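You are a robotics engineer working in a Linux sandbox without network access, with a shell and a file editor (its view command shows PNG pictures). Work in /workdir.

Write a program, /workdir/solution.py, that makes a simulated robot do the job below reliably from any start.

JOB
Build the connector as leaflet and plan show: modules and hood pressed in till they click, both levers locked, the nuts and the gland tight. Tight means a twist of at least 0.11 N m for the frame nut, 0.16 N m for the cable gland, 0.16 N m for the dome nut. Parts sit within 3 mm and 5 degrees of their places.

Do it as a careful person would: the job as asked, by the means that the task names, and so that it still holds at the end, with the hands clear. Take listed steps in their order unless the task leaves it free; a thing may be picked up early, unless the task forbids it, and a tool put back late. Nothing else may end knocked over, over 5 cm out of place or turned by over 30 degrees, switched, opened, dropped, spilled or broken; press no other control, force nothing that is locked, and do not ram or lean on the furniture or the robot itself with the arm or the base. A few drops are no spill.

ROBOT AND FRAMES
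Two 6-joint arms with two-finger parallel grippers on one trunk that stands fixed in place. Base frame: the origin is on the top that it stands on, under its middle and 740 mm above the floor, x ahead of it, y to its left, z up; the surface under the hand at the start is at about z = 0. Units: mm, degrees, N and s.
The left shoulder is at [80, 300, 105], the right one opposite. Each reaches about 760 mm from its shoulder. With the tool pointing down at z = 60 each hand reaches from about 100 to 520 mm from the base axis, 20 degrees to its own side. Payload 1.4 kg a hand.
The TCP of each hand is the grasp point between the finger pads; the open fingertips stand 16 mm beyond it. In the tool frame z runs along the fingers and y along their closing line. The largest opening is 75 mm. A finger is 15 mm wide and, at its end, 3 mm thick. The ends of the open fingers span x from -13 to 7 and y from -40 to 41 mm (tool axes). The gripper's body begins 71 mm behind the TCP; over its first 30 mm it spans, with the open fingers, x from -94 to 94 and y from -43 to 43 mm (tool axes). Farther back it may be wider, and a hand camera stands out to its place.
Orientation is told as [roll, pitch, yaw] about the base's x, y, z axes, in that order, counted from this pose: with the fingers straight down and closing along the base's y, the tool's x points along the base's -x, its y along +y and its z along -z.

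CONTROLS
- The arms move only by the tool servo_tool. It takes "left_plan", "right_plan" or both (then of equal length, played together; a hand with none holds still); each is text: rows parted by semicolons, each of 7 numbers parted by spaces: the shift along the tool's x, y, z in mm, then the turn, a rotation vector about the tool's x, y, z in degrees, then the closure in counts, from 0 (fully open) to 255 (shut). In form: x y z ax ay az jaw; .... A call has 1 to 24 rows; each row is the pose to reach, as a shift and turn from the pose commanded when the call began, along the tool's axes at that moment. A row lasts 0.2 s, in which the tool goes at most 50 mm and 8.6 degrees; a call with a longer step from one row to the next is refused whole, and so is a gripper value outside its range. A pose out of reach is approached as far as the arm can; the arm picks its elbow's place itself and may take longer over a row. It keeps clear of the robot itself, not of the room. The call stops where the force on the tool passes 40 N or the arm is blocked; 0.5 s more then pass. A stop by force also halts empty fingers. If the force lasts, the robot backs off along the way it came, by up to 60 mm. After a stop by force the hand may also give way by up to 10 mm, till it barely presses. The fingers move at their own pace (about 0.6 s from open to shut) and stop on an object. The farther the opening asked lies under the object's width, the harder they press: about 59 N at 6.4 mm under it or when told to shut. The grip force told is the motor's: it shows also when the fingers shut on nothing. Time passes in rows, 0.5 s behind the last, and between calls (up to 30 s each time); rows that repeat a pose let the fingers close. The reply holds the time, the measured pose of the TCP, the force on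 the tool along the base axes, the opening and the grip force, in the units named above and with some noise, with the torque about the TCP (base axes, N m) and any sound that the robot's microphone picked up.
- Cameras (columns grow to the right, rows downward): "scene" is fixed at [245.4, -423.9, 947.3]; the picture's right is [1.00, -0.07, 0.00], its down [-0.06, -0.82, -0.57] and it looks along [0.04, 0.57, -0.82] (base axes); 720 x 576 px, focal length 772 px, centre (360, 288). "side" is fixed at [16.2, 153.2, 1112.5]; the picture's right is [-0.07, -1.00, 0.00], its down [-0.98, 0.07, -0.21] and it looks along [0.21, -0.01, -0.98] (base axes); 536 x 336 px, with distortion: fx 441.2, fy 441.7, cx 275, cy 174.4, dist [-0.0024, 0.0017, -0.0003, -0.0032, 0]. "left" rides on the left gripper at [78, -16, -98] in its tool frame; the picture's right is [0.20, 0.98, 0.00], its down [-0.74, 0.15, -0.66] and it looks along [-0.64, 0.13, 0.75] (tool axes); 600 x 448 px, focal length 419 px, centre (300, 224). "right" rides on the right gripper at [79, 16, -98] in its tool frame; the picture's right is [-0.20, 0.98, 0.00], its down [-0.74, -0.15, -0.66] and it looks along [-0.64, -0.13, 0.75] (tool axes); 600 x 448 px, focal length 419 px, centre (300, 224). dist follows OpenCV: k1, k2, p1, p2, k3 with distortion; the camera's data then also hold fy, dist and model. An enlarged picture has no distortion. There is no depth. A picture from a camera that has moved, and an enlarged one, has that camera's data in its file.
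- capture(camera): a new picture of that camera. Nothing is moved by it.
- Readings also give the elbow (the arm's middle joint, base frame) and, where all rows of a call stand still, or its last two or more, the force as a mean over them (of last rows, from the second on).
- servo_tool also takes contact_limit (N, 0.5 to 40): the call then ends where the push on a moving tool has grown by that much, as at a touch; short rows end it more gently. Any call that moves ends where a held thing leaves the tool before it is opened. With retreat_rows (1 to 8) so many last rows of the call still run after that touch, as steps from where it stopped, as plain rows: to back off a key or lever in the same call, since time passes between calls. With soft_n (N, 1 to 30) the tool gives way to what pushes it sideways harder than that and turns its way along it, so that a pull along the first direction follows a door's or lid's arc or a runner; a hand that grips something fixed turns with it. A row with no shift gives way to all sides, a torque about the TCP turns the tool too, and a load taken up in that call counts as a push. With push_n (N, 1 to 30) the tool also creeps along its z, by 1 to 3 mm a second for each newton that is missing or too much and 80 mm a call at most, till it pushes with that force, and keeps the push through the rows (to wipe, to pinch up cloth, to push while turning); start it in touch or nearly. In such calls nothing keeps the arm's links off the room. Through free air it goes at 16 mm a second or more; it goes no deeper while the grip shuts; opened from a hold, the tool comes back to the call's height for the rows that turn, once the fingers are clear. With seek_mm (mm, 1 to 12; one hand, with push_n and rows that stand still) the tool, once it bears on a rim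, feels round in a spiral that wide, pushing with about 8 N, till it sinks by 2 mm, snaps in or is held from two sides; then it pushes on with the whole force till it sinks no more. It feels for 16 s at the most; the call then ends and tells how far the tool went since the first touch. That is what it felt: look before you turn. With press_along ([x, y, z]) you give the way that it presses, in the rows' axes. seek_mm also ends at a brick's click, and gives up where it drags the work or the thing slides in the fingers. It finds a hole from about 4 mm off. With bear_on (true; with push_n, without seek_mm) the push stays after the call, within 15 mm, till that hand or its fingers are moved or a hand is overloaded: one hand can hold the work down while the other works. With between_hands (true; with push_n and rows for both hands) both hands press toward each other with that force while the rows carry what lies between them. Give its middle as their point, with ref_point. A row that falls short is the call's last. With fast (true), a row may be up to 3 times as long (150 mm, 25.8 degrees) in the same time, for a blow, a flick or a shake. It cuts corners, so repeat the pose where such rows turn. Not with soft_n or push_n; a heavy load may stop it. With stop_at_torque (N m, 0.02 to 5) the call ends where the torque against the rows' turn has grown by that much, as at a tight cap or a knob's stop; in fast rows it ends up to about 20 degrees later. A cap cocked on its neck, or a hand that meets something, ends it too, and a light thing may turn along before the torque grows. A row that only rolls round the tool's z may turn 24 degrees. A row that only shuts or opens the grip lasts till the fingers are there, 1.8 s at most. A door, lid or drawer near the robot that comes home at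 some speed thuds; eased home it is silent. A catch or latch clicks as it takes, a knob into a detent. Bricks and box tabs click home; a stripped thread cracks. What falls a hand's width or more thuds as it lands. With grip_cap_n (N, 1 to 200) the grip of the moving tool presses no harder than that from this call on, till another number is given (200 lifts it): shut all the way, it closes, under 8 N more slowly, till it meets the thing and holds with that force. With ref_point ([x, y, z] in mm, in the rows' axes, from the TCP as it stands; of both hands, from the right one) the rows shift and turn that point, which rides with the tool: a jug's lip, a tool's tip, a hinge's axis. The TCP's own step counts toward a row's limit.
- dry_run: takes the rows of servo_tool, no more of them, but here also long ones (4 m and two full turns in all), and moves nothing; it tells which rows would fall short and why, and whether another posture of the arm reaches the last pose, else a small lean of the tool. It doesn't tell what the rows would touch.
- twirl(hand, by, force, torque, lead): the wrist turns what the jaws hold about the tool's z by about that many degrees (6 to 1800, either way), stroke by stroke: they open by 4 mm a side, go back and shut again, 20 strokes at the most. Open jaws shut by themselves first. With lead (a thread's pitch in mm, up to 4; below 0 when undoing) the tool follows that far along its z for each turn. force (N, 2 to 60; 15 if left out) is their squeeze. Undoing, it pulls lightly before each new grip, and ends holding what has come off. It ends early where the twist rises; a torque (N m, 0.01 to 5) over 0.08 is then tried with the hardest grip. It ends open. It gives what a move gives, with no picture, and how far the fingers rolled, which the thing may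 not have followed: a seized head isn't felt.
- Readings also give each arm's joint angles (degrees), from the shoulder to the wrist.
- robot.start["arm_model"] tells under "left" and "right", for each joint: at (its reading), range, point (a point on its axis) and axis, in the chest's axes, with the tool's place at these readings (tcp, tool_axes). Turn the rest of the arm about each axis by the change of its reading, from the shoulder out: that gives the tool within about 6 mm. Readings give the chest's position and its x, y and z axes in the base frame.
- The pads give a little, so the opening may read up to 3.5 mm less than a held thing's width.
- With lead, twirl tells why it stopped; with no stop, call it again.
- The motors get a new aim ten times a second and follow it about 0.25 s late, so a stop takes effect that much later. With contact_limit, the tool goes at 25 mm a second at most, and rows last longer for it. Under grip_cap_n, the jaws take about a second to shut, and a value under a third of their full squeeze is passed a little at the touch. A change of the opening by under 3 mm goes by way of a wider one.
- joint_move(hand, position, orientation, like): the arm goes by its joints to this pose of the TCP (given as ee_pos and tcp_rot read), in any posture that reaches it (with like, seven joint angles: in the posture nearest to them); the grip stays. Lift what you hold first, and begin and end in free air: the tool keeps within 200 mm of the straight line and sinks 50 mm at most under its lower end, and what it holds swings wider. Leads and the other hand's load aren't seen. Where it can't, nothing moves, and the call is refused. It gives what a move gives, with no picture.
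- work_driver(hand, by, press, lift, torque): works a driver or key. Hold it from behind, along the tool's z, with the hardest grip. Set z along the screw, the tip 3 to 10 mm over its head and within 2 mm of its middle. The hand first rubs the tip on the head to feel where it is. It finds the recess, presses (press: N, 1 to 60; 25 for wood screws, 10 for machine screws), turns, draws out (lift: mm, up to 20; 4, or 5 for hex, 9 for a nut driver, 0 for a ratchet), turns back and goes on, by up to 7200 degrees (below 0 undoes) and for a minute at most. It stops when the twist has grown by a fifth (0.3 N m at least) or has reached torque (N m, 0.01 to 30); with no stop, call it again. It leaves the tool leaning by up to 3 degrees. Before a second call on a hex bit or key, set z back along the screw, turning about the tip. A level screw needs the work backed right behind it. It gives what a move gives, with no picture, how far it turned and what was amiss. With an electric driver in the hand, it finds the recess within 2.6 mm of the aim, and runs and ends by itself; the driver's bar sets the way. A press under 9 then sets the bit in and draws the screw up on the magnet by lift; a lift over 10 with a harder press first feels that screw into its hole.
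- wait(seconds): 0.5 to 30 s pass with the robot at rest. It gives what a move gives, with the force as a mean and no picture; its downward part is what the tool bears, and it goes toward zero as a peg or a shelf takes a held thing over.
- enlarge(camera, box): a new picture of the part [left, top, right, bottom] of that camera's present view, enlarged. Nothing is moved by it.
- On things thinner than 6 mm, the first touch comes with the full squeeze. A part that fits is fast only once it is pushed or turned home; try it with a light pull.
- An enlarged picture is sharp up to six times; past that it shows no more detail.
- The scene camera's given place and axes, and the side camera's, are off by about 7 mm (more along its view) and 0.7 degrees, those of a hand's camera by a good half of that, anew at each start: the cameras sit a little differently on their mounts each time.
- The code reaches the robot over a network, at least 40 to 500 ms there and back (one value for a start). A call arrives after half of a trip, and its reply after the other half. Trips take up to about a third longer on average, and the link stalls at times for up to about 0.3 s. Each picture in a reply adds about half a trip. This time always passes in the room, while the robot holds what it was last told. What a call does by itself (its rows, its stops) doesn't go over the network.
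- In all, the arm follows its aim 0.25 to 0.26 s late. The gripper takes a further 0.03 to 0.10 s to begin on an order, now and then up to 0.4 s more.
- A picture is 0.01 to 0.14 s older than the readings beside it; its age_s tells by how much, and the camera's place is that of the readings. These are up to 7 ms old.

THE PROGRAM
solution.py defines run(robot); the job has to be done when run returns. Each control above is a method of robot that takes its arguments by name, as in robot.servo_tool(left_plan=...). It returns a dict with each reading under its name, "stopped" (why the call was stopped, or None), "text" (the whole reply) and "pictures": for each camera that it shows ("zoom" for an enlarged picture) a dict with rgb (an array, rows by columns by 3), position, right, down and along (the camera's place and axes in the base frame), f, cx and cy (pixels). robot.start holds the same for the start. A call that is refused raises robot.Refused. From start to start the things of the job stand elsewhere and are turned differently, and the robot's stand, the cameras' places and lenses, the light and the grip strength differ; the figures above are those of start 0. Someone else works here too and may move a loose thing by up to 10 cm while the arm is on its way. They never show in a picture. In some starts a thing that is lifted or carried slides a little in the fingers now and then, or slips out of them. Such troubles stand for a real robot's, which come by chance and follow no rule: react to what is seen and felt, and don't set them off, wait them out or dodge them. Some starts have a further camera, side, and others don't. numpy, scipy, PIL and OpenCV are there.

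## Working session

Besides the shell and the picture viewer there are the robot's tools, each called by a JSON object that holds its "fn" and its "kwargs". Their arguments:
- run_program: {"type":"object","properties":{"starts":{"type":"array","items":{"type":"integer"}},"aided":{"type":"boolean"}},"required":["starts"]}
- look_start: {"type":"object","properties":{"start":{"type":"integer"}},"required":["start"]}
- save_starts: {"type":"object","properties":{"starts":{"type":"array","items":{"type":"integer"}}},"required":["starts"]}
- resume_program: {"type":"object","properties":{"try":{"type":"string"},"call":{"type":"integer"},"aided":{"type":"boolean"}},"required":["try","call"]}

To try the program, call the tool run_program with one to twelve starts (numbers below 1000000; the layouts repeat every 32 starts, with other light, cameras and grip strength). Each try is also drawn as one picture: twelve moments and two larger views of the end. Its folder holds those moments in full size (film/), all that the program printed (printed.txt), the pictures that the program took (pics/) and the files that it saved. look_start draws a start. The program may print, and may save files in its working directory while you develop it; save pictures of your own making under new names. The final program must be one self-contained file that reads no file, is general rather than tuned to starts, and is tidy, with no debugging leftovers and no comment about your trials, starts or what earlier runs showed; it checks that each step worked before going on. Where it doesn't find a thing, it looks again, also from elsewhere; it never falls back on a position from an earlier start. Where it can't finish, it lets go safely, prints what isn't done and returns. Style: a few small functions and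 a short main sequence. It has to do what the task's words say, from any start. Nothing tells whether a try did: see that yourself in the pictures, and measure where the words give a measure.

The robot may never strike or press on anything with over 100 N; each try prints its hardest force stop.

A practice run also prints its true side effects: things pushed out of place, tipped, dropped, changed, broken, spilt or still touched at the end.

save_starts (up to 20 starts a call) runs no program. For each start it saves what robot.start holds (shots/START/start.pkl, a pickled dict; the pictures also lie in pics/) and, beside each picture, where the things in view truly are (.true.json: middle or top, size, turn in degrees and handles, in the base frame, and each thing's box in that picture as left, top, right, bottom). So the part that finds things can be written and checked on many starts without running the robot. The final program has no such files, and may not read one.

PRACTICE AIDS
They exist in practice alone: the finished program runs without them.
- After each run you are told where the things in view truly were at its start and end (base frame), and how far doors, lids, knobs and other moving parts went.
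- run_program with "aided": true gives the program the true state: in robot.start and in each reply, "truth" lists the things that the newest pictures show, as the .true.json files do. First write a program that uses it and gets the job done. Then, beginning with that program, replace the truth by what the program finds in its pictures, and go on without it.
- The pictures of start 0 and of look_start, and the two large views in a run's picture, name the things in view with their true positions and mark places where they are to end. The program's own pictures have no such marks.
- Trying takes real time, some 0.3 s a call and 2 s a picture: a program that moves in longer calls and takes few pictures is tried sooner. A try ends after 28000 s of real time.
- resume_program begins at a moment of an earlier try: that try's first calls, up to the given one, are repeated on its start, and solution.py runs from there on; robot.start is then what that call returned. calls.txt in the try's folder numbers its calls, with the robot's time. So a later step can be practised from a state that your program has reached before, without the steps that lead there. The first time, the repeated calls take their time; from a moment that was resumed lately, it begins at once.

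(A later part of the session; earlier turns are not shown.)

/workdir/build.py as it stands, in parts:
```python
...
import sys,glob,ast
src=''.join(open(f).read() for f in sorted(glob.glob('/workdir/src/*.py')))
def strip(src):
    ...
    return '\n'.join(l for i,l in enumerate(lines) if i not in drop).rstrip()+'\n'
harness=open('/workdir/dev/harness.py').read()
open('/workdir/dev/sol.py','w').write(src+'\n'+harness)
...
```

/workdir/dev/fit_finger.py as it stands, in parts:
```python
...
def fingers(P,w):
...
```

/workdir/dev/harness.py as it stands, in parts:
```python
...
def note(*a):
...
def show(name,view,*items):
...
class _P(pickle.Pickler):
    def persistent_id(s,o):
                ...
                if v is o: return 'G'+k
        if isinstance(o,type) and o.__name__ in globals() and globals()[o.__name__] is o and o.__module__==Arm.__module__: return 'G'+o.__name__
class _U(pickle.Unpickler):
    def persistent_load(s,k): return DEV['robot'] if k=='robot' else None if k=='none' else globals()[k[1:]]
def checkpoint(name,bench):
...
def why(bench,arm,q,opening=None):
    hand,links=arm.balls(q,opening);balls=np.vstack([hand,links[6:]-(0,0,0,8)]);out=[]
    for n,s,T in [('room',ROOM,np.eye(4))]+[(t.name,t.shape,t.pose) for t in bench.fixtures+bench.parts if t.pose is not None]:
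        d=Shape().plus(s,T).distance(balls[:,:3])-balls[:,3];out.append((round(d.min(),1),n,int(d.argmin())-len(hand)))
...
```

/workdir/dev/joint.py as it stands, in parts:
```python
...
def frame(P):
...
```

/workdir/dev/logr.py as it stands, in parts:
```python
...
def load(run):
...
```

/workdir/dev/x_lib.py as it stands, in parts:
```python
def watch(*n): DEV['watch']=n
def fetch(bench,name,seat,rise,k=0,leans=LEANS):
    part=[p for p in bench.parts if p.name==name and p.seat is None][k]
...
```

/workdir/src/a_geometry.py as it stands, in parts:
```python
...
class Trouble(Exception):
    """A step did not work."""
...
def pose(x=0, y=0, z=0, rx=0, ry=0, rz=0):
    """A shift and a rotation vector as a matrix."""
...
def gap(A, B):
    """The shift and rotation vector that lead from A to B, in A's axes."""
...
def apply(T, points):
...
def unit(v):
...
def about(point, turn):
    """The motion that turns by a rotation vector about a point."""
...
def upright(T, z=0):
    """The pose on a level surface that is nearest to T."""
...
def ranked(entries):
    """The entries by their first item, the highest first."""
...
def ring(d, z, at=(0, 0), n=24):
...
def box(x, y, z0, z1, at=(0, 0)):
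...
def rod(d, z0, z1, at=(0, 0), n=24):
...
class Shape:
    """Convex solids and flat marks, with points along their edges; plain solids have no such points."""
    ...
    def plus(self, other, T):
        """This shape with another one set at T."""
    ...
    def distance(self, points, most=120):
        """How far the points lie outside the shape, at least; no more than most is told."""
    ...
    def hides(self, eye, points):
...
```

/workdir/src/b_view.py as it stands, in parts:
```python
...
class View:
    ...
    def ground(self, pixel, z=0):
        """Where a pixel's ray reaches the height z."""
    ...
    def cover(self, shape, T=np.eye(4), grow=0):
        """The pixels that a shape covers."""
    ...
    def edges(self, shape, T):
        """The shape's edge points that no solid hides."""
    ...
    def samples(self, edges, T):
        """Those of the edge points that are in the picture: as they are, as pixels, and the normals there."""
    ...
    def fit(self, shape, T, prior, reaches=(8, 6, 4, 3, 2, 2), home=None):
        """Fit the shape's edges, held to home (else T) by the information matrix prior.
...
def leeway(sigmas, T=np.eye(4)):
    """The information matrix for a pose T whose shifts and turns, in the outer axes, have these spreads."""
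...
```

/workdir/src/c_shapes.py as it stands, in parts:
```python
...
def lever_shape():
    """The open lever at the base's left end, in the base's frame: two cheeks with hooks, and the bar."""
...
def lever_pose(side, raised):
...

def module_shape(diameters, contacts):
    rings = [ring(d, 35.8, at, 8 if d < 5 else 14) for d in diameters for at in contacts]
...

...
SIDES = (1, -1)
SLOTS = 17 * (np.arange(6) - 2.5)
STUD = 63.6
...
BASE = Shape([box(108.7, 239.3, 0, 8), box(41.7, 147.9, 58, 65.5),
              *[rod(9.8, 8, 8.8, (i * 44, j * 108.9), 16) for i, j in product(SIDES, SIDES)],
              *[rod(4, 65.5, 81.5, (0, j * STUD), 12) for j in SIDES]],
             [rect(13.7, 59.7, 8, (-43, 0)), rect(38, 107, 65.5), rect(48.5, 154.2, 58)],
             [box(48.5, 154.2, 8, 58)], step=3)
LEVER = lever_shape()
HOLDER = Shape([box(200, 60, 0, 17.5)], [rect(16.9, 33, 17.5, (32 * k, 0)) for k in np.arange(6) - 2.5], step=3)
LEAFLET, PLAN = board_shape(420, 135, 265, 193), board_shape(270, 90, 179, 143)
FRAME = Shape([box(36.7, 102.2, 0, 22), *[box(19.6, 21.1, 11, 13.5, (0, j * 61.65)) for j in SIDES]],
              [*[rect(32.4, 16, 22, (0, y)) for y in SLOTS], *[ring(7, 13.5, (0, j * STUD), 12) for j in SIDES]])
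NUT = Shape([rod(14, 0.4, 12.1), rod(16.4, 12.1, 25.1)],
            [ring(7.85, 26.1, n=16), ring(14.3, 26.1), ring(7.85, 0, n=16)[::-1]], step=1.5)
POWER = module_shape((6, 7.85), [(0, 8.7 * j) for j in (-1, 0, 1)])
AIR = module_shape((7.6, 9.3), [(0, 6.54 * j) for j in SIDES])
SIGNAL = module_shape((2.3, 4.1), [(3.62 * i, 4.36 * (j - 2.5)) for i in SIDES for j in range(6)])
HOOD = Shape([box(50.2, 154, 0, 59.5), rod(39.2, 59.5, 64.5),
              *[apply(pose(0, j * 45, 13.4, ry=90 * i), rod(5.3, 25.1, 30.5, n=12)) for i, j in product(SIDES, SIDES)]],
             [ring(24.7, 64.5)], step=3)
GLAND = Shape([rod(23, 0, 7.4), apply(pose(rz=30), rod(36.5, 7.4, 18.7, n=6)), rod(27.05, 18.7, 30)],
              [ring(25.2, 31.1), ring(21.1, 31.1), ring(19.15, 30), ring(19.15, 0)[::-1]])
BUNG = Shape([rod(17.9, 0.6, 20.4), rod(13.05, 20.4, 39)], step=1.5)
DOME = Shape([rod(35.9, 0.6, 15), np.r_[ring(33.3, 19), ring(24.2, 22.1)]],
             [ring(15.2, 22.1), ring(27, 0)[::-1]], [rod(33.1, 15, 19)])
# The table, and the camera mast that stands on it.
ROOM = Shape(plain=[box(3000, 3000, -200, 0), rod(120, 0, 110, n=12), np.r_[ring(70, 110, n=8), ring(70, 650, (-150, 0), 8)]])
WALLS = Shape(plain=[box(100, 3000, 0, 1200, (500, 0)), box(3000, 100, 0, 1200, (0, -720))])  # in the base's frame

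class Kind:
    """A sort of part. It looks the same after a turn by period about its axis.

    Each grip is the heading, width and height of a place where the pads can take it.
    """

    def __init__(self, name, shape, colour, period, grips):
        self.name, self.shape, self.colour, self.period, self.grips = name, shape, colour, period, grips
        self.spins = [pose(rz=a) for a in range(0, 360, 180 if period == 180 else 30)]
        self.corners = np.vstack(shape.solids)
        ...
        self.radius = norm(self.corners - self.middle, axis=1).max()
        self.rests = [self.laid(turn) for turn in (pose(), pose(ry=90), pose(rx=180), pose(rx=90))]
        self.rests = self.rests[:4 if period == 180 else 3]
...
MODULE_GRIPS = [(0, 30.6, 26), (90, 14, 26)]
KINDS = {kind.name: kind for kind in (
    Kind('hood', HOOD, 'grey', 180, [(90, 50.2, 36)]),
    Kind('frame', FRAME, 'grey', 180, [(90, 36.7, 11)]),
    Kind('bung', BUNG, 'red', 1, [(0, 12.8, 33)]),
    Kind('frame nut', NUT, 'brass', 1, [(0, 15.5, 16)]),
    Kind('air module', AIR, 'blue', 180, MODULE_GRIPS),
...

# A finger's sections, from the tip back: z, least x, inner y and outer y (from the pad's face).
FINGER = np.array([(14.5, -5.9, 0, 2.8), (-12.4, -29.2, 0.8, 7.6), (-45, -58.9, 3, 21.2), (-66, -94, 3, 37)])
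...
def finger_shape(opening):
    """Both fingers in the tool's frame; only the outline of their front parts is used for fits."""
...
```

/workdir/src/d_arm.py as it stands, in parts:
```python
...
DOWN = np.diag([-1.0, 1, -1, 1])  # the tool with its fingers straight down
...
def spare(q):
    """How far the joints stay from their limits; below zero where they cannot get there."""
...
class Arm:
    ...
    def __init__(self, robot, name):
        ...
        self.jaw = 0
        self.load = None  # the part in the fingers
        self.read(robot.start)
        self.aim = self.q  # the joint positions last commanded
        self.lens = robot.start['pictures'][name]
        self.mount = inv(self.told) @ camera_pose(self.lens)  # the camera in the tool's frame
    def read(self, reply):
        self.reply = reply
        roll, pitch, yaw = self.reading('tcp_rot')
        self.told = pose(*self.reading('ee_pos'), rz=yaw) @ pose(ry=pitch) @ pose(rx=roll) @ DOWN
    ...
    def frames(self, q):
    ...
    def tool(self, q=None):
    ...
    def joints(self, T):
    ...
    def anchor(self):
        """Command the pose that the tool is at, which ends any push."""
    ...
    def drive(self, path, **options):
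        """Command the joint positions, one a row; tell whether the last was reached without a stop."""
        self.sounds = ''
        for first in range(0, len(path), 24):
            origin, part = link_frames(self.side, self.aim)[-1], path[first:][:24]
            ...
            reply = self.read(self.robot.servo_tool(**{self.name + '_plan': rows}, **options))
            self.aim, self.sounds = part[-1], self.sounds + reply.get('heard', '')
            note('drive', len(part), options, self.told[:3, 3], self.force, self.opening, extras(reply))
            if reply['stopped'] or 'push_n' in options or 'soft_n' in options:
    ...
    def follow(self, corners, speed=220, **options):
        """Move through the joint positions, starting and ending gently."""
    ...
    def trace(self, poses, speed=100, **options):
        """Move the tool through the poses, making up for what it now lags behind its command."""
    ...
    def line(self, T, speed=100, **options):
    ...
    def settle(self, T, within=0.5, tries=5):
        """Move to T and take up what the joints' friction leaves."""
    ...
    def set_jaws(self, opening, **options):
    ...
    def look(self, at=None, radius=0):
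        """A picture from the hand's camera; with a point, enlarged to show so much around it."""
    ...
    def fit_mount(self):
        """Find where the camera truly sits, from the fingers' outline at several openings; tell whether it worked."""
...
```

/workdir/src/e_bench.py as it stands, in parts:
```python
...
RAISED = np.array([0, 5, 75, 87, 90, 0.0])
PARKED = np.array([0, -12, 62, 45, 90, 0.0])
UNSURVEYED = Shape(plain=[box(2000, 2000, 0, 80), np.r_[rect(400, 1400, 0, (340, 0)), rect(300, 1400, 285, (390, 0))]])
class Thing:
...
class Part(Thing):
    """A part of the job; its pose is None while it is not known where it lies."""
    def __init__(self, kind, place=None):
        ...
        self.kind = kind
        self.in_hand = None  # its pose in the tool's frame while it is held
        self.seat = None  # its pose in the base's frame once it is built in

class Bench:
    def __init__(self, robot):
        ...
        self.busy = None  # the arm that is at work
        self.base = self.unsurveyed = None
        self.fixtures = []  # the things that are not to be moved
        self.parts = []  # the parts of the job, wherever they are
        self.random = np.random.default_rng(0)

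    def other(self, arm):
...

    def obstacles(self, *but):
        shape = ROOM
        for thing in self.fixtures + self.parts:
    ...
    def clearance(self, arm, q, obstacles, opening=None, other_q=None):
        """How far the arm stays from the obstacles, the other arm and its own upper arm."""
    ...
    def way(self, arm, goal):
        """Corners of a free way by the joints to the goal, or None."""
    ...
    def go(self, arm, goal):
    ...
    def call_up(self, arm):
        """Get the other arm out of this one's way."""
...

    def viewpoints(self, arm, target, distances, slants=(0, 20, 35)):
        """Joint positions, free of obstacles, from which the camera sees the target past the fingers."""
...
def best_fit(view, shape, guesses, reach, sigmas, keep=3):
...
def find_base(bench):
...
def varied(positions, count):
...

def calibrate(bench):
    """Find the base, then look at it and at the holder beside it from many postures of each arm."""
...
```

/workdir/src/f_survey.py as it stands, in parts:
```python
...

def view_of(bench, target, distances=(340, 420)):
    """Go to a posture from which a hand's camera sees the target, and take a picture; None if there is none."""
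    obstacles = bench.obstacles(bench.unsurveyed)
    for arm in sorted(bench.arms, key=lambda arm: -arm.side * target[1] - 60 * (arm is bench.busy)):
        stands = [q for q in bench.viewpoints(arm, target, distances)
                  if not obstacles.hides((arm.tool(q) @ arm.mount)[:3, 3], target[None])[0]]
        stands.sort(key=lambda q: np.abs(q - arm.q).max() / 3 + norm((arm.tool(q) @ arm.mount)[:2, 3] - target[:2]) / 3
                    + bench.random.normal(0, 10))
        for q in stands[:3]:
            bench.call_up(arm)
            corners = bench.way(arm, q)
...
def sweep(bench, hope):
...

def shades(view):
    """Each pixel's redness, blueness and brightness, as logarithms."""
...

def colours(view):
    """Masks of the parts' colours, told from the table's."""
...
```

View /workdir/pics/m.png

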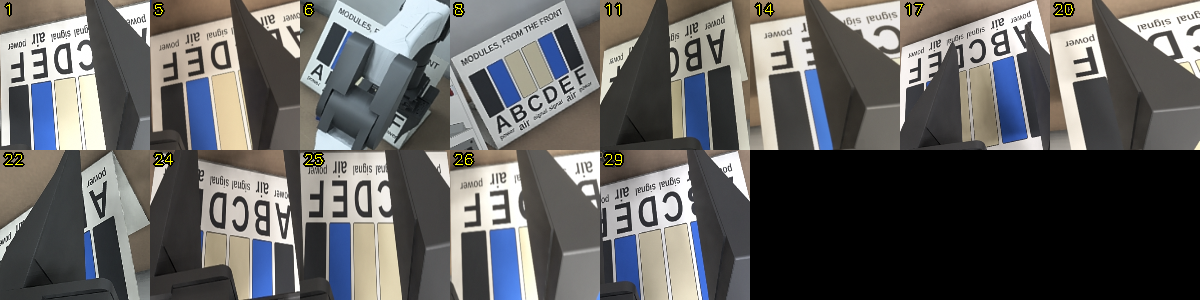

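```bash
cd /workdir && rm -rf src_old && cp -r src src_old && python3 - <<'E'
import re
def sub(f,a,b):
    s=open('src/'+f).read();assert s.count(a)==1,(f,a,s.count(a));open('src/'+f,'w').write(s.replace(a,b))
# shapes
sub('c_shapes.py','''# The table, and the camera mast that stands on it.
ROOM = Shape(plain=[box(3000, 3000, -200, 0), rod(120, 0, 110, n=12), np.r_[ring(70, 110, n=8), ring(70, 650, (-150, 0), 8)]])
''','''TABLE = Shape(plain=[box(3000, 3000, -200, 0)])
MAST = Shape(plain=[rod(120, 0, 110, n=12), np.r_[ring(70, 110, n=8), ring(70, 650, (-150, 0), 8)]])
''')
sub('c_shapes.py','''    Each grip is the heading, width and height of a place where the pads can take it.
    """

    def __init__(self, name, shape, colour, period, grips):
        self.name, self.shape, self.colour, self.period, self.grips = name, shape, colour, period, grips
''','''    Each grip is the heading, width and height of a place where the pads can take it. So far above its seat
    it is clear of the work, and the fingers let it go at the release height.
    """

    def __init__(self, name, shape, colour, period, grips, clear, release):
        self.name, self.shape, self.colour, self.period, self.grips = name, shape, colour, period, grips
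        self.clear, self.release = clear, release
''')
sub('c_shapes.py','pose(rx=180), pose(rx=90))]','pose(rx=180), pose(rz=90) @ pose(rx=90))]')
s=open('src/c_shapes.py').read();a=s.index("    Kind('hood'");b=s.index("# A finger's sections")
open('src/c_shapes.py','w').write(s[:a]+'''    Kind('hood', HOOD, 'grey', 180, [(90, 50.2, 36)], 41, 1),
    Kind('frame', FRAME, 'grey', 180, [(90, 36.7, 16)], 19, 3.5),
    Kind('bung', BUNG, 'red', 1, [(0, 12.8, 33)], 25, 3),
    Kind('frame nut', NUT, 'brass', 1, [(0, 16, 17)], 16, 5),
    Kind('air module', AIR, 'blue', 180, MODULE_GRIPS, 39, 11),
    Kind('signal module', SIGNAL, 'beige', 180, MODULE_GRIPS, 39, 11),
    Kind('power module', POWER, 'black', 180, MODULE_GRIPS, 39, 11),
    Kind('dome nut', DOME, 'black', 1, [(0, 36, 13)], 34, 4),
    Kind('gland', GLAND, 'silver', 60, [(0, 27, 29)], 12, 3.8))}

'''+s[b:])
# arm
sub('d_arm.py','''        self.load = None  # the part in the fingers
''','''        self.load = None  # the part in the fingers
        self.table = None  # the table's colour in this arm's camera, once the arm is calibrated
        self.sounds = ''
''')
sub('d_arm.py','''        self.reply = reply
''','''        self.reply, self.sounds = reply, self.sounds + (reply.get('heard') or '')
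''')
sub('d_arm.py','''        self.sounds = ''
        for first''','''        for first''')
sub('d_arm.py','''            self.aim, self.sounds = part[-1], self.sounds + reply.get('heard', '')
''','''            self.aim = part[-1]
''')
# bench
sub('e_bench.py','''        self.base = self.unsurveyed = None
        self.fixtures = []  # the things that are not to be moved
''','''        self.table, self.base, self.holder, self.unsurveyed = Thing('table', TABLE, pose()), None, None, None
        self.fixtures = [self.table]  # the things that are not to be moved
''')
sub('e_bench.py','shape = ROOM','shape = MAST')
s=open('src/e_bench.py').read();a=s.index("def calibrate(bench)")
open('src/e_bench.py','w').write(s[:a]+'''def tour(bench, arm, marks):
    """Pictures of the marks from postures of the arm that are as unlike each other as can be."""
    bench.call_up(arm)
    for distances, slants in (((260, 350, 440), (0, 25, 45)), ((400, 500, 600), (45, 55, 65))):
        stands = [q for mark in marks for q in bench.viewpoints(arm, mark.pose[:3, 3], distances, slants)]
        if len(stands) > 30:
            break
    stands = varied([arm.q] + stands, 10)[1:]
    while stands:
        stands.sort(key=lambda q: np.abs(q - arm.q).max())
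        corners = bench.way(arm, stands.pop(0))
        if corners and arm.follow(corners):
            yield arm.look()


def calibrate(bench):
    """Find the base, then look at it and at the holder beside it with each arm; give the pictures taken."""
    for arm in bench.arms:
        for turn in (0, 25, 50):
            bench.go(arm, RAISED + (turn, 0, 0, 0, 0, turn))
            if arm.fit_mount():
                break
        arm.set_jaws(0)
    first, seen = find_base(bench)
    bench.base = Thing('base', base_shape(), upright(seen))
    bench.holder = Thing('holder', HOLDER, bench.base.pose @ pose(-20, -255, rz=90))
    bench.unsurveyed = Thing('unsurveyed', UNSURVEYED, bench.base.pose)
    marks, around = [bench.base, bench.holder], [Thing('walls', WALLS, bench.base.pose), bench.unsurveyed]
    bench.fixtures += marks + around
    views, sightings = [], sighting(first.look(), bench.base, seen, 10)
    for arm in (first, bench.other(first)):
        for view in tour(bench, arm, marks):
            show('cal', view)
            views.append(view)
            reach = 20 if sum(s[0] is arm for s in sightings) > 3 else 55
            for mark in marks:
                if len(view.samples(view.edges(mark.shape, mark.pose), mark.pose)[0]) > 130:
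                    sightings += sighting(view, mark, mark.pose, reach)
            adjust(bench.arms, marks, sightings)
            for thing in around:
                thing.pose = bench.base.pose
        if sum(s[0] is arm for s in sightings) > 4:
            arm.table = table_shade([view for view in views if view.arm is arm])
        note('calibrated', arm.name, sum(s[0] is arm for s in sightings), arm.errors, bench.base.pose[:3, 3])
    for view in views:
        view.camera = view.arm.tool(view.q) @ view.arm.mount
    return [view for view in views if view.arm in bench.able()]
''')
sub('e_bench.py','''    def obstacles(self''','''    def able(self):
        """The arms that could be calibrated."""
        return [arm for arm in self.arms if arm.table is not None]

    def obstacles(self''')
sub('c_shapes.py','''def module_shape(''','''def base_shape(left=0, right=0):
    """The base with its levers raised by so much."""
    return BASE.plus(LEVER, lever_pose(1, left)).plus(LEVER, lever_pose(-1, right))


def module_shape(''')
# survey
sub('f_survey.py','''def view_of(bench, target, distances=(340, 420)):
    """Go to a posture from which a hand's camera sees the target, and take a picture; None if there is none."""
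    obstacles = bench.obstacles(bench.unsurveyed)
    for arm in sorted(bench.arms, key=lambda arm: -arm.side * target[1] - 60 * (arm is bench.busy)):
        stands = [q for q in bench.viewpoints(arm, target, distances)
                  if not obstacles.hides((arm.tool(q) @ arm.mount)[:3, 3], target[None])[0]]
        stands.sort(key=lambda q: np.abs(q - arm.q).max() / 3 + norm((arm.tool(q) @ arm.mount)[:2, 3] - target[:2]) / 3
                    + bench.random.normal(0, 10))
        for q in stands[:3]:
''','''def view_of(bench, target, distances=(340, 420), along=(0, 0, 1), but=None):
    """A picture of the target, if need be askew, along a direction; None if neither hand's camera gets to see it."""
    obstacles = bench.obstacles(bench.unsurveyed, but)
    for arm in sorted(bench.able(), key=lambda arm: -arm.side * target[1] - 60 * (arm is bench.busy)):
        stands = []
        for q in bench.viewpoints(arm, target, distances):
            eye = (arm.tool(q) @ arm.mount)[:3, 3]
            if not obstacles.hides(eye, target[None])[0]:
                merit = 300 * abs(unit(eye - target) @ along) - np.abs(q - arm.q).max() / 3
                stands.append((merit + bench.random.normal(0, 12), q))
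        for _, q in ranked(stands)[:3]:
''')
sub('e_bench.py','slants=(0, 20, 35)','slants=(0, 20, 40)')
s=open('src/f_survey.py').read()
open('src/f_survey.py','w').write(s+'''

def spots(bench, view, masks, kind):
    """The places where the picture shows a patch of this kind's colour and size that no known thing explains."""
    mask = masks[kind.colour] & view.free & ~view.cover(MAST, grow=6)
    for thing in bench.fixtures + bench.parts:
        if thing.pose is not None and thing.shape not in (TABLE, WALLS, UNSURVEYED):
            shape = HOUSING if thing is bench.base and kind.colour not in ('grey', 'silver') else thing.shape
            if thing is not bench.holder or kind.colour in ('beige', 'brass', 'silver'):
                mask &= ~view.cover(shape, thing.pose, 4)
    count, labels, stats, middles = cv2.connectedComponentsWithStats(np.uint8(mask))
    for k in 1 + np.flatnonzero(stats[1:, 4] > 25):
        size = kind.radius * view.f / norm(view.ground(middles[k]) - view.eye)
        if 0.25 < stats[k, 4] / size ** 2 < 9:
            density = cv2.GaussianBlur(np.float32(labels == k)[::3, ::3], (0, 0), size / 6)
            while density.max() > 0.15:
                peak, at = cv2.minMaxLoc(density)[1::2]
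                cv2.circle(density, at, int(size / 2.5) + 1, 0, -1)
                point = view.ground(3 * np.array(at), 1.3 * kind.middle[2])
                if (np.abs(apply(inv(bench.base.pose), point) - (-10, 0, 0))[:2] < (340, 620)).all():
                    yield peak, point


def identify(bench, arm, kinds, point):
    """Take a close picture of a point and recognise the part there; give (likeness, kind, pose)."""
    radius = max(kind.radius for kind in kinds)
    view = arm.look(point, radius + 25)
    mask_arms(bench, view)
    view.hiders = bench.obstacles(bench.unsurveyed)
    score, kind, T = recognise(bench, view, kinds, point, 6 + radius / 4)
    note('identify', [k.name for k in kinds], point, '->', score, kind and kind.name, kind and T[2, 2])
    show('identify', view, (kind and kind.shape, T))
    return score, kind, T


def lost(bench, kind=None):
    return [part for part in bench.parts if part.pose is None and kind in (None, part.kind)]


def examine(bench, view, doubts):
    """Recognise the lost parts that the view shows; note the places where something else was made out."""
    masks = colours(view)
    for kind in KINDS.values():
        tried = []
        while lost(bench, kind):
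            places = [point for _, point in ranked(spots(bench, view, masks, kind))
                      if all(norm(point - old) > kind.radius / 2 for old in tried)
                      and sum(k is kind and norm(point - old) < kind.radius for _, k, old in doubts) < 2]
            if not places or len(tried) > 3:
                break
            tried.append(places[0])
            rivals = [k for k in KINDS.values() if k.colour == kind.colour]
            score, seen, T = identify(bench, view.arm, rivals, places[0])
            if score > 0.45 and lost(bench, seen):
                lost(bench, seen)[0].pose = T
            else:
                doubts.append((score, kind, places[0]))


def inspect(bench, part):
    """Look at a part that does not stand upright once more, along its axis, where its ends can be told apart."""
    middle = apply(part.pose, part.kind.middle)
    view = view_of(bench, middle, (260, 330), part.pose[:3, 2], part)
    if view is not None:
        before, part.pose = part.pose, None
        score, _, T = identify(bench, view.arm, [part.kind], middle)
        part.pose = T if score > 0.45 else before


def search(bench):
    """Find all lost parts, beginning where they were last seen; look again from elsewhere where that fails."""
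    wanted, cells = lost(bench), apply(bench.base.pose, CELLS)
    likely = [part.last[:3, 3] for part in wanted if part.last is not None]
    for _ in range(4):
        hope, doubts = np.exp(-(CELLS[:, 0] / 250) ** 2 - (CELLS[:, 1] / 500) ** 2), []
        for point in likely:
            hope += 100 * np.exp(-(norm(cells - point, axis=1) / 80) ** 2)
        for view in sweep(bench, hope) if lost(bench) else ():
            show('sweep', view)
            examine(bench, view, doubts)
            if not lost(bench):
                break
        likely = [point for score, kind, point in doubts if score > 0.2 and lost(bench, kind)]
    if lost(bench):
        raise Trouble(f'the {lost(bench)[0].name} was not found')
    for part in wanted:
        if part.pose[2, 2] < 0.98:
            inspect(bench, part)


def survey(bench, views):
    """Find the two boards and all the parts."""
    for name, shape, near in (('leaflet', LEAFLET, pose(200, 175)), ('plan', PLAN, pose(210, -250))):
        for _ in range(4):
            board = find_board(bench, name, shape, bench.base.pose @ near, views)
            if board:
                break
            view = view_of(bench, apply(bench.base.pose @ near, (30, 0, 40)), (400, 460))
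            views = views + [view] * bool(view)
        else:
            raise Trouble(f'the {name} was not found')
        bench.fixtures.append(board)
    search(bench)
    bench.fixtures.remove(bench.unsurveyed)
''')
sub('e_bench.py','''        self.in_hand = None''','''        self.last = None  # where it was before it got lost
        self.in_hand = None''')
sub('c_shapes.py','''LEVER = lever_shape()
''','''LEVER = lever_shape()
HOUSING = Shape(plain=[box(61, 170, 8, 78), box(61, 220, 27, 62)])  # all that stands on the base's plate
''')
s=open('src/f_survey.py').read();a=s.index('def shades(');b=s.index('def colours(')
E
cat > src/g_handle.py <<'E'
# ---------------------------------------------------------------- planning moves

HOVER = 45
SLACK = 10  # how much wider than a part the fingers open around it
NO_WAY = (np.inf, None)


def best_of(entries):
    """The entry whose first item, its cost, is least."""
    return min(entries, key=lambda entry: entry[0], default=NO_WAY)


def grasp_pose(grip, lean, depth=8):
    """The tool in a part's frame, leaning about the line along which the fingers close, their tips so deep."""
    return pose(z=grip[2], rz=grip[0]) @ pose(ry=lean) @ DOWN @ pose(z=depth - 16)


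def strain(arm, T):
    """A cost for holding the tool at T; infinite where it cannot be done."""
    q = arm.joints(T) if T[2, 2] < -0.55 else [np.nan]
    if spare(q) < 2:
        return np.inf
    return 6 / spare(q) + (abs(q[5]) + abs(q[4] - 90)) / 300 + math.degrees(math.acos(min(1, -T[2, 2]))) / 40


def effort(bench, arm, T, width, rise, obstacles):
    """A cost for being at T with the fingers around something, and for getting there from behind and from above."""
    poses, free = (T, T @ pose(z=-HOVER), pose(z=rise) @ T), np.inf
    cost = max(strain(arm, stop) for stop in poses)
    if cost < np.inf:
        low, back, high = map(arm.joints, poses)
        opened = min(75, width + SLACK)
        for q, opening in ((low, opened), (low, width), ((2 * low + back) / 3, opened), (back, opened), (high, width)):
            free = min(free, bench.clearance(arm, q, obstacles, opening, PARKED))
            if free < 0.8:
                return np.inf
    return cost + 5 / free


def easiest(bench, arm, poses, width, rise, obstacles):
    """The least effort among the tool poses that strain the arm least, and which of them it is for."""
    strains = np.array([strain(arm, T) for T in poses])
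    best = NO_WAY
    for k in np.argsort(strains)[:16]:
        if strains[k] + 0.3 < best[0]:
            best = best_of([best, (effort(bench, arm, poses[k], width, rise, obstacles), k)])
    return best


class Move:
    """How an arm takes a part to a goal: the grasp in the part's frame, and the width there."""

    def __init__(self, arm, part, grasp, width, goal):
        self.arm, self.part, self.grasp, self.width, self.goal = arm, part, grasp, width, goal


def plan_move(bench, part, goals, rise, *ignored):
    """The best move that takes a part to one of the goals, or None."""
    obstacles, spins, options, best = bench.obstacles(part, *ignored), part.kind.spins, [], NO_WAY
    goals = [goal @ spin for goal, spin in product(goals, spins)]
    for arm, grip, lean, depth in product(bench.able(), part.kind.grips, range(-180, 180, 9), (8, 4, 1)):
        grasp = grasp_pose(grip, lean, depth)
        takes = [part.pose @ spin @ grasp for spin in spins]
        least = min(strain(arm, T) for T in takes)
        if least < np.inf and any((goal @ grasp)[2, 2] < -0.55 for goal in goals):
            options.append((least, (8 - depth) / 3 + (grip is not part.kind.grips[0]), arm, grip[1], grasp, takes))
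    for least, cost, arm, width, grasp, takes in sorted(options, key=lambda option: option[0] + option[1]):
        if least + cost + 1 < best[0]:
            take, i = easiest(bench, arm, takes, width, HOVER, obstacles)
            if cost + take + 0.5 < best[0]:
                put, k = easiest(bench, arm, [goal @ grasp for goal in goals], width, rise, obstacles)
                if cost + take + put < best[0]:
                    best = cost + take + put, Move(arm, part, spins[i] @ grasp, width, goals[k] @ inv(spins[i]))
    return best[1]


def plan_hop(bench, part, *ignored):
    """A move to a roomy place on the table from which the part is easier to build in, or None."""
    cells, obstacles = apply(bench.base.pose, CELLS), bench.obstacles(bench.table, part)
    foot = bench.nearest().frames(PARKED)[0, :3, 3]
    room = obstacles.distance(cells) - part.kind.radius
    merit = np.minimum(room, 70) - np.abs(norm(cells - foot, axis=1) - 330).clip(60) / 3
    merit -= 200 * ((np.abs(CELLS[:, :2]) > (200, 420)).any(1) | (cells[:, 0] < 110) | (room < 20))
    places = []
    while len(places) < 12 and merit.max() > -100:
        places.append(cells[merit.argmax()])
        merit[norm(cells - places[-1], axis=1) < 75] = -200
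    rests = part.kind.rests
    for choice, turns in ((rests[:1], (0, 45, 90, 135)), (rests[1::2], (0, -40, 40))):
        goals = [pose(x, y, rz=math.degrees(math.atan2(foot[1] - y, foot[0] - x)) + turn) @ rest
                 for (x, y, _), turn, rest in product(places, turns, choice)]
        move = plan_move(bench, part, goals, HOVER, *ignored)
        if move or part.pose[2, 2] > 0.7:
            return move


def plan_room(bench, part):
    """A move that takes away a neighbour that keeps the fingers from a part, or None."""
    near = sorted((other for other in bench.parts if other is not part and other.seat is None),
                  key=lambda other: norm(other.pose[:3, 3] - part.pose[:3, 3]) - other.kind.radius)[:3]
    for others in ([near[:1], near[1:2], near[2:], near] if near else ()):
        if plan_hop(bench, part, *others):
            return next(filter(None, (plan_hop(bench, other) for other in others)), None)


# ---------------------------------------------------------------- taking and carrying

def lose(part, why):
    part.last, part.pose, part.seat = part.pose, None, None
    raise Trouble(f'the {part.name} {why}')


def look_at_part(bench, arm, part):
    """Measure a part on the table anew."""
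    view = arm.look(apply(part.pose, part.kind.middle), part.kind.radius + 25)
    view.hiders = bench.obstacles(part)
    T, share, _ = best_fit(view, part.shape, [part.pose], 9, (5, 5, 2, 1.5, 1.5, 6))
    score = likeness(view, colours(view), part.kind, T, share)
    note('part', part.name, share, score, gap(part.pose, T))
    show('part', view, (part.shape, T))
    if score < 0.3:
        lose(part, 'is not where it was')
    part.pose = T


def take(bench, move):
    arm, part = move.arm, move.part
    bench.call_up(arm)
    arm.set_jaws(min(75, move.width + 36))
    bench.go(arm, arm.joints(part.pose @ move.grasp @ pose(z=-HOVER)))
    look_at_part(bench, arm, part)
    arm.set_jaws(move.width + SLACK)
    T = part.pose @ move.grasp
    arm.settle(T @ pose(z=5 - HOVER), 2)
    arm.settle(T @ pose(z=-20), 1, 2)
    arm.settle(T, 0.7, 4)
    x, _, z, _, tilt, _ = miss = gap(T, arm.tool())
    note('grasp miss', miss, arm.force)
    if norm(miss[:3]) < 3:
        arm.set_jaws(0)
    note('gripped', arm.opening, move.width, gap(T, arm.tool()), arm.force)
    if abs(arm.opening - move.width) > 4.5:
        arm.set_jaws(move.width + SLACK)
        arm.line(T @ pose(z=-HOVER))
        lose(part, 'was missed')
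    part.in_hand, part.taken, arm.load = inv(move.grasp @ pose(x, 0, z, ry=tilt)), T, part
    arm.line(pose(z=HOVER) @ T)


def look_at_load(view):
    """Measure how the part sits in the fingers."""
    arm, part, free = view.arm, view.arm.load, view.free
    view.free, view.hiders = np.ones_like(free), Shape().plus(finger_shape(round(arm.opening + 1)), view.tool)
    prior = leeway((2, 0.5, 1.5, 1, 3, 1), part.in_hand)
    guesses = [pose(z=-sunk) @ view.tool @ about((0, 0, 8), (0, tilt, 0)) @ part.in_hand
               for sunk, tilt in product((0, -2, 3, 6, 9, 12), (0, -6, 6))]
    fits = [view.fit(part.shape, T, prior, (8, 6, 4, 3, 2, 2)) for T in guesses]
    T, share, _ = max(fits, key=lambda fit: fit[1] + 0.03 * (fit is fits[0]))
    note('load', part.name, share, gap(view.tool @ part.in_hand, T), arm.opening)
    show('load', view, (part.shape, T))
    if share < 0.25 or arm.opening < 5:
        raise Trouble(f'the {part.name} has slipped')
    view.free, view.hiders, part.in_hand = free, Shape().plus(part.shape, T), inv(view.tool) @ T


def release(arm):
    """Open the fingers where they are and draw them back."""
    part, arm.load = arm.load, None
    part.pose = arm.tool() @ part.in_hand
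    arm.set_jaws(arm.opening + SLACK + 1)
    arm.line(arm.tool() @ pose(z=-HOVER))


def set_down(bench, move):
    arm, part = move.arm, move.part
    bench.go(arm, arm.joints(pose(z=HOVER) @ move.goal @ inv(part.in_hand)))
    look_at_load(arm.look(apply(arm.tool() @ part.in_hand, part.kind.middle), part.kind.radius + 25))
    T = move.goal @ inv(part.in_hand)
    arm.settle(pose(z=8) @ T, 1.5, 3)
    arm.line(pose(z=-2) @ T, 40)
    release(arm)
    part.pose = move.goal


def recover(bench):
    """After some trouble: put a held part back where it was taken, or count it lost, and draw the hand back."""
    arm = bench.busy
    if arm and arm.load and arm.opening > 5:
        bench.go(arm, arm.joints(pose(z=HOVER) @ arm.load.taken))
        if arm.opening > 5:
            arm.line(arm.load.taken, 40, contact_limit=12)
            release(arm)
    if arm and arm.load:
        part, arm.load = arm.load, None
        part.last, part.pose = arm.tool(), None
E
cat > src/h_build.py <<'E'
# ---------------------------------------------------------------- building in

def assembly(bench, but=None):
    """The base with the parts that are built in, in the base's frame."""
    shape = bench.base.shape
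    for part in bench.parts:
        if part.seat is not None and part is not but:
            shape = shape.plus(part.shape, part.seat)
    return shape


def look_at_work(bench, view, but=None):
    """The base's pose as this view shows it, which makes up for what is left of the arm's errors."""
    work = assembly(bench, but)
    T, share, _ = view.fit(work, bench.base.pose, leeway((3, 3, 2, 0.6, 0.6, 0.6)), (12, 8, 6, 4, 3, 2, 2))
    note('work', share, gap(bench.base.pose, T))
    show('work', view, (work, T))
    if share < 0.25:
        raise Trouble('the work cannot be made out')
    return T


def line_up(bench, arm, seat):
    """Look at the held part and at the work; give the part's pose at its seat."""
    part = arm.load
    view = arm.look(apply(bench.base.pose @ seat, part.kind.middle + (0, 0, 10)), max(75, part.kind.radius + 25))
    look_at_load(view)
    return look_at_work(bench, view) @ seat


def line_up_hood(bench, arm, seat):
    """The hood hides the work, so it is held to either side while looking."""
    above, home, shifts = arm.tool(), bench.base.pose @ seat, []
    for side in SIDES:
        aside = pose(*70 * side * home[:3, 0]) @ above
        if spare(arm.joints(aside)) > 1 and bench.clearance(arm, arm.joints(aside), bench.obstacles()) > 8:
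            arm.line(aside)
            shifts.append(gap(home, line_up(bench, arm, seat)))
    return home @ pose(*np.mean(shifts, 0)) if shifts else line_up(bench, arm, seat)


def lower(arm, home):
    """Lower the held part from just above the work to its release height; tell whether it got there."""
    kind, T = arm.load.kind, home @ inv(arm.load.in_hand)

    def height():
        return (inv(home) @ arm.tool() @ arm.load.in_hand)[2, 3]

    arm.settle(pose(z=kind.clear) @ T, 0.5)
    for z in np.linspace(kind.clear, kind.release - 2, int((kind.clear - kind.release) / 7) + 2)[1:]:
        if height() > z:
            arm.line(pose(z=z) @ T, 40)
        note('lower', z, height(), gap(home, arm.tool() @ arm.load.in_hand), arm.force)
        if height() > z + 4:
            arm.anchor()
            arm.drive([arm.aim] * 3, push_n=6, seek_mm=4, press_along=(-arm.tool()[2, :3]).round(3).tolist())
            note('seek', height(), gap(home, arm.tool() @ arm.load.in_hand), arm.force)
            if height() > z + 5:
                return False
            T = pose(z=-height()) @ arm.tool()
    return True


def insert(bench, move):
    """Bring the held part to its seat and let it go there."""
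    arm, part = move.arm, move.part
    seat = inv(bench.base.pose) @ pose(z=-part.kind.release) @ move.goal
    bench.go(arm, arm.joints(pose(z=part.kind.clear + 20) @ bench.base.pose @ seat @ inv(part.in_hand)))
    arm.sounds = ''
    for _ in range(3):
        if part.name == 'hood':
            home = line_up_hood(bench, arm, seat)
            arm.settle(pose(z=part.kind.clear + 12) @ home @ inv(part.in_hand), 2)
        else:
            arm.settle(pose(z=part.kind.clear + 2) @ line_up(bench, arm, seat) @ inv(part.in_hand), 1, 3)
            home = line_up(bench, arm, seat)
        if lower(arm, home):
            release(arm)
            part.seat, part.pose = seat, bench.base.pose @ seat
            return
        arm.line(pose(z=part.kind.clear + 20) @ home @ inv(part.in_hand))
    raise Trouble(f'the {part.name} does not go in')


def look_at_seated(bench, arm, part):
    """Measure a part that is built in; give the pose of its seat and how far above that it stands."""
    kind = part.kind
    view = arm.look(apply(part.pose, kind.middle), max(75, kind.radius + 25))
    view.hiders = Shape().plus(part.shape, part.pose)
    base = look_at_work(bench, view, part)
    view.hiders, home = Shape().plus(assembly(bench, part), base), base @ part.seat
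    guesses = [home @ pose(z=z, rz=yaw) for z in range(0, int(kind.release) + 6, 2)
               for yaw in (range(0, 60, 10) if kind.period == 60 else (0,))]
    T, share, _ = max((view.fit(part.shape, T, leeway((0.6, 0.6, 3, 1, 1, 5)), (6, 4, 3, 2)) for T in guesses),
                      key=lambda fit: fit[1])
    note('seated', part.name, share, gap(home, T))
    show('seated', view, (part.shape, T))
    if share < 0.3:
        lose(part, 'is not in its place')
    if kind.period == 60:
        part.seat = part.seat @ pose(rz=gap(home, T)[5])
    return home, gap(home, T)[2]


def place(bench, name, seat):
    """Build a part of this name in, by way of the table where it cannot be done at once."""
    for _ in range(8):
        search(bench)
        parts = [part for part in bench.parts if part.name == name and part.seat is None]
        part = max(parts, key=lambda part: part.pose[2, 2] - norm(part.pose[:3, 3] - bench.base.pose[:3, 3]) / 999)
        goal = pose(z=part.kind.release) @ bench.base.pose @ seat
        move = plan_move(bench, part, [goal], part.kind.clear + 20 - part.kind.release)
        hop = None if move else plan_hop(bench, part) or plan_room(bench, part)
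        if not (move or hop):
            raise Trouble(f'the fingers cannot get at the {name}')
        note('move', name, 'hop' if hop else '', (move or hop).part.name, (move or hop).arm.name, (move or hop).width, gap(pose(), (move or hop).grasp @ DOWN), (move or hop).goal[:3, 3])
        take(bench, move or hop)
        if hop:
            set_down(bench, hop)
        else:
            insert(bench, move)
            look_at_seated(bench, move.arm, part)
            return part
    raise Trouble(f'the {name} could not be brought within reach')


def hover(bench, arm, T, width):
    """Go to a place behind the tool pose T, leaning where the arm cannot get straight above it."""
    obstacles = bench.obstacles()
    poses = [T @ about((0, 0, 8), (0, lean, 0)) @ pose(z=-HOVER) for lean in range(-40, 41, 8)]
    _, back = best_of((strain(arm, back), back) for back in poses
                      if strain(arm, back) < np.inf and bench.clearance(arm, arm.joints(back), obstacles, 75) > 6)
    if back is None:
        raise Trouble(f'the {arm.name} arm cannot get above the work')
    if norm(gap(arm.tool(), back)[:3]) > 60 or np.abs(arm.joints(back) - arm.q).max() > 45:
        bench.call_up(arm)
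        arm.set_jaws(width)
        bench.go(arm, arm.joints(back))
    else:
        arm.line(back)
        arm.set_jaws(width)
    return back


def press_home(bench, part):
    """Press on a part's top with the fingertips till it clicks."""
    arm, width = bench.busy, 29 * (part.name == 'hood')
    grasps = [part.pose @ spin @ grasp_pose((0, width, 2 * part.kind.middle[2]), lean, 0)
              for spin, lean in product((pose(rz=a) for a in range(0, 360, 90)), (0, 9, -9, 18, -18))]
    _, k = easiest(bench, arm, [pose(z=2) @ T for T in grasps], width, 15, bench.obstacles(part))
    if k is None:
        raise Trouble(f'the fingers cannot get on the {part.name}')
    for force in (22, 28, 34):
        back = hover(bench, arm, pose(z=10) @ grasps[k], 50)
        home, height = look_at_seated(bench, arm, part)
        if height < (2 if 'snap' in arm.sounds else 0.8 if force > 22 else -9):
            return
        T = home @ inv(part.pose) @ grasps[k]
        arm.set_jaws(width)
        arm.settle(pose(z=max(height, 0) + 5) @ T, 0.8, 3)
        arm.line(pose(z=-45) @ T, 50, contact_limit=force)
        note('pressed', gap(T, arm.tool()), arm.force, arm.sounds)
        arm.line(back)
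        if 'snap' in arm.sounds:
            return
    raise Trouble(f'the {part.name} does not click in')


# ---------------------------------------------------------------- screwing and locking

THREADS = {'frame nut': (6.1, 16, 22), 'gland': (3, 31.5, 19), 'dome nut': (3, 36, 14)}  # turns, grip's width and height


def widest_arc(bench, arm, part, grip):
    """Tool poses, in the frame of the part's seat, for the longest clockwise stroke that the arm can make."""
    obstacles, arcs = bench.obstacles(part), []
    for lean in (0, 8, -8, 16, -16):
        arc = []
        for turn in range(0, -720, -8):
            G = pose(rz=turn) @ grasp_pose(grip, lean)
            q = arm.joints(part.pose @ G)
            if spare(q) > 3 and bench.clearance(arm, q, obstacles, grip[1] + 16, PARKED) > 1.5:
                arc = arc + [G]
                arcs.append((min(len(arc), 26) - abs(lean) / 2 - abs(arm.joints(part.pose @ arc[-26:][0])[5] + q[5]) / 200, arc[-26:]))
            else:
                arc = []
        if arcs and len(ranked(arcs)[0][1]) > 15:
            break
    if not arcs or len(ranked(arcs)[0][1]) < 6:
        raise Trouble(f'no room to turn the {part.name}')
    return ranked(arcs)[0][1]


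def nearest(arm, poses):
    return int(np.argmin([norm(gap(arm.tool(), T)[3:]) for T in poses]))


def stroke(arm, poses, width):
    """Take a new grip and turn along the poses; give how far it turned, and whether the twist stopped it for good."""
    arm.trace(poses[nearest(arm, poses)::-1])
    arm.settle(poses[0], 1, 2)
    arm.set_jaws(0)
    note('grip', arm.opening, gap(arm.tool(), poses[0]))
    at = short = 0
    while at < len(poses) - 3 and short < 2:
        before = arm.tool()
        free = arm.trace([pose(z=-1.5) @ T for T in poses[at + 1:]], stop_at_torque=0.28)
        note('stroke', norm(gap(before, arm.tool())[3:]), free)
        short = short + 1 if not free and norm(gap(before, arm.tool())[3:]) < 15 else 0
        at = len(poses) - 1 if free else nearest(arm, poses)
    arm.set_jaws(width + 16)
    return 8 * at, short == 2


def screw(bench, part):
    """Turn a part down its thread till the twist stops it at its seat."""
    arm, (turns, width, height) = bench.busy, THREADS[part.name]
    arc = widest_arc(bench, arm, part, (0, width, height))
    note('arc', len(arc))
    tight = False
    for _ in range(5):
        back = hover(bench, arm, part.pose @ arc[len(arc) // 2], width + 30)
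        home, above = look_at_seated(bench, arm, part)
        if tight and above < 1.5:
            return
        home, turned = pose(*home[:3, 3] - part.pose[:3, 3]) @ part.pose, 0
        arm.set_jaws(width + 16)
        arm.line(home @ pose(z=max(above, 0) + 12) @ arc[len(arc) // 2])
        while True:
            poses = [home @ pose(z=max(0, above - part.kind.release * turned / 360 / turns)) @ G for G in arc]
            arm.settle(poses[nearest(arm, poses)], 2, 1 * (turned == 0))
            by, tight = stroke(arm, poses, width)
            turned += by + 1
            if tight or turned > 360 * (turns + 2):
                break
        note('screwed', turned / 360, tight)
        tight = True
        arm.trace([poses[k] for k in np.linspace(nearest(arm, poses), len(arc) // 2, 14).round().astype(int)])
        arm.line(back)
    raise Trouble(f'the {part.name} does not screw down')


def look_at_lever(bench, arm, side):
    """Give the base's pose, and note how far the lever on that side is raised."""
    view = arm.look()
    base = look_at_work(bench, view)
    view.hiders = Shape().plus(assembly(bench), base)
    view.hiders = Shape().plus(BASE, base)
    fits = [(view.fit(LEVER, base @ lever_pose(side, raised), leeway([0.4] * 6), (4, 3, 2))[1], raised)
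            for raised in np.arange(0, 36, 2.5)]
    bench.raised[side] = max(fits)[1]
    bench.base.shape = base_shape(bench.raised[1], bench.raised[-1])
    note('lever', side, np.array(fits)[:, 0], bench.raised)
    show('lever', view, (LEVER, base @ lever_pose(side, bench.raised[side])))
    return base


def lock(bench, side):
    """Take a lever by its cheeks and lift it till it clicks."""
    def grip(raised, G):
        return pose(*apply(lever_pose(side, raised), (0, 99, 37)), rz=90 - 90 * side) @ G

    obstacles = bench.obstacles()
    grasps = [pose(rx=-lean) @ grasp_pose((turn, 60, 0), 0) for lean, turn in product((15, 25, 35, 45), (90, 270))]
    cost, arm, G = best_of((sum(effort(bench, arm, bench.base.pose @ grip(raised, G), 62, 10, obstacles)
                                for raised in (0, 35)) + (arm is not bench.busy), arm, G)
                           for arm, G in product(bench.able(), grasps))
    if cost == np.inf:
        raise Trouble('the fingers cannot get at a lever')
    bench.call_up(arm)
    arm.set_jaws(75)
    bench.go(arm, arm.joints(bench.base.pose @ grip(0, G) @ pose(z=-HOVER)))
    arm.sounds = ''
    for _ in range(4):
        base = look_at_lever(bench, arm, side)
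        if bench.raised[side] > (29 if 'click' in arm.sounds else 34):
            return
        T = base @ grip(bench.raised[side], G)
        arm.settle(T @ pose(z=-25), 1.5, 3)
        arm.settle(T, 1, 3)
        arm.set_jaws(0)
        arm.anchor()
        base = arm.tool() @ inv(grip(bench.raised[side], G))
        for raised in range(int(bench.raised[side]) + 8, 85, 6):
            free = arm.follow([arm.joints(base @ grip(raised, G))], 40)
            if not free or 'click' in arm.sounds or norm(arm.force) > 30 or arm.opening < 50:
                break
        note('lifted', raised, arm.force, arm.sounds)
        arm.anchor()
        arm.set_jaws(75)
        arm.line(arm.tool() @ pose(z=-HOVER))
    raise Trouble('a lever does not lock')


# ---------------------------------------------------------------- the job

MODULES = ('power', 'air', 'signal', 'signal', 'air', 'power')  # in the plan's order
PARTS = ('frame', 'frame nut', 'frame nut', *(f'{sort} module' for sort in MODULES), 'hood', 'gland', 'bung', 'dome nut')


def fit_in(bench, name, seat):
    """Build a part in and make it fast, going on from where an earlier attempt stopped."""
    there = [part for part in bench.parts if part.seat is not None and norm(part.seat[:3, 3] - seat[:3, 3]) < 1]
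    part = there[0] if there else place(bench, name, seat)
    if name in THREADS:
        screw(bench, part)
    elif name == 'hood' or 'module' in name:
        press_home(bench, part)


def steps(bench):
    """The leaflet's steps. The modules go in from the end at which the fingers' wide side passes no neighbour."""
    slots = list(zip('FEDCBA', MODULES, SLOTS))[::-bench.nearest().side]
    nuts = [(f'frame nut {k}', fit_in, 'frame nut', pose(0, side * STUD, 70)) for k, side in enumerate(SIDES, 1)]
    return [('frame', fit_in, 'frame', pose(z=56)), *nuts, *nuts,
            *[(f'module {letter}', fit_in, f'{sort} module', pose(0, y, 60)) for letter, sort, y in slots],
            ('hood', fit_in, 'hood', pose(z=58.5)), ('left lever', lock, 1), ('right lever', lock, -1),
            ('gland', fit_in, 'gland', pose(z=115.7)), ('bung', fit_in, 'bung', pose(z=125.3)),
            ('dome nut', fit_in, 'dome nut', pose(z=135))]


def persist(bench, action, *arguments):
    """Do a step, and after any trouble recover and try it again."""
    for left in reversed(range(6)):
        try:
            recover(bench)
            return action(bench, *arguments)
        except (Trouble, bench.robot.Refused) as trouble:
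            print(f'Trouble: {trouble}')
            note('TROUBLE', trouble)
            if not left:
                raise


def withdraw(bench):
    """Let go of what is held and park both arms."""
    for action in (recover, *[lambda bench, arm=arm: bench.go(arm, PARKED) for arm in bench.arms]):
        try:
            action(bench)
        except (Trouble, bench.robot.Refused) as trouble:
            print(f'Trouble: {trouble}')


def run(robot):
    bench = Bench(robot)
    bench.parts = [Part(KINDS[name]) for name in PARTS]
    todo = [('the whole job',)]
    try:
        survey(bench, calibrate(bench))
        todo = steps(bench)
        while todo:
            checkpoint('%02d' % (17 - len(todo)), bench)
            persist(bench, *todo[0][1:])
            todo.pop(0)
        print('The connector is built.')
    except (Trouble, robot.Refused) as trouble:
        print(f'Not done, as {trouble}: {", ".join(step[0] for step in todo)}.')
    finally:
        withdraw(bench)
E
python3 - <<'E'
def sub(f,a,b):
    s=open('/workdir/src/'+f).read();assert s.count(a)==1,(f,a,s.count(a));open('/workdir/src/'+f,'w').write(s.replace(a,b))
sub('e_bench.py','''    def obstacles(self''','''    def nearest(self):
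        """The arm that stands nearest to the base."""
        return max(self.able(), key=lambda arm: arm.side * self.base.pose[1, 3])

    def obstacles(self''')
sub('e_bench.py','''        self.random =''','''        self.raised = {1: 0, -1: 0}  # how far the left lever and the right one are raised
        self.random =''')
sub('e_bench.py','''        self.seat = None''','''        self.taken = None  # the tool's pose at which it was picked up
        self.seat = None''')
sub('h_build.py','''    view.hiders = Shape().plus(assembly(bench), base)
    view.hiders = Shape().plus(BASE, base)
''','''    view.hiders = Shape().plus(BASE, base).plus(HOOD, base @ pose(z=58.5))
''')
E
python3 - <<'E'
s=open('/workdir/dev/harness.py').read()
a=s.index("def fetch(");s=s[:a]
s=s.replace("[('room',ROOM,np.eye(4))]","[('mast',MAST,np.eye(4))]")
s=s.replace("""        if isinstance(o,type) and""","""            for k,v in KINDS.items():
                if v is o: return 'K'+k
        if isinstance(o,type) and""").replace("None if k=='none' else globals()[k[1:]]","None if k=='none' else KINDS[k[1:]] if k[0]=='K' else globals()[k[1:]]")
open('/workdir/dev/harness.py','w').write(s)
E
python3 build.py dev/m_sv.py
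```

```text
1804 linesTraceback (most recent call last):
  File "<stdin>", line 2, in <module>
ValueError: substring not found
```

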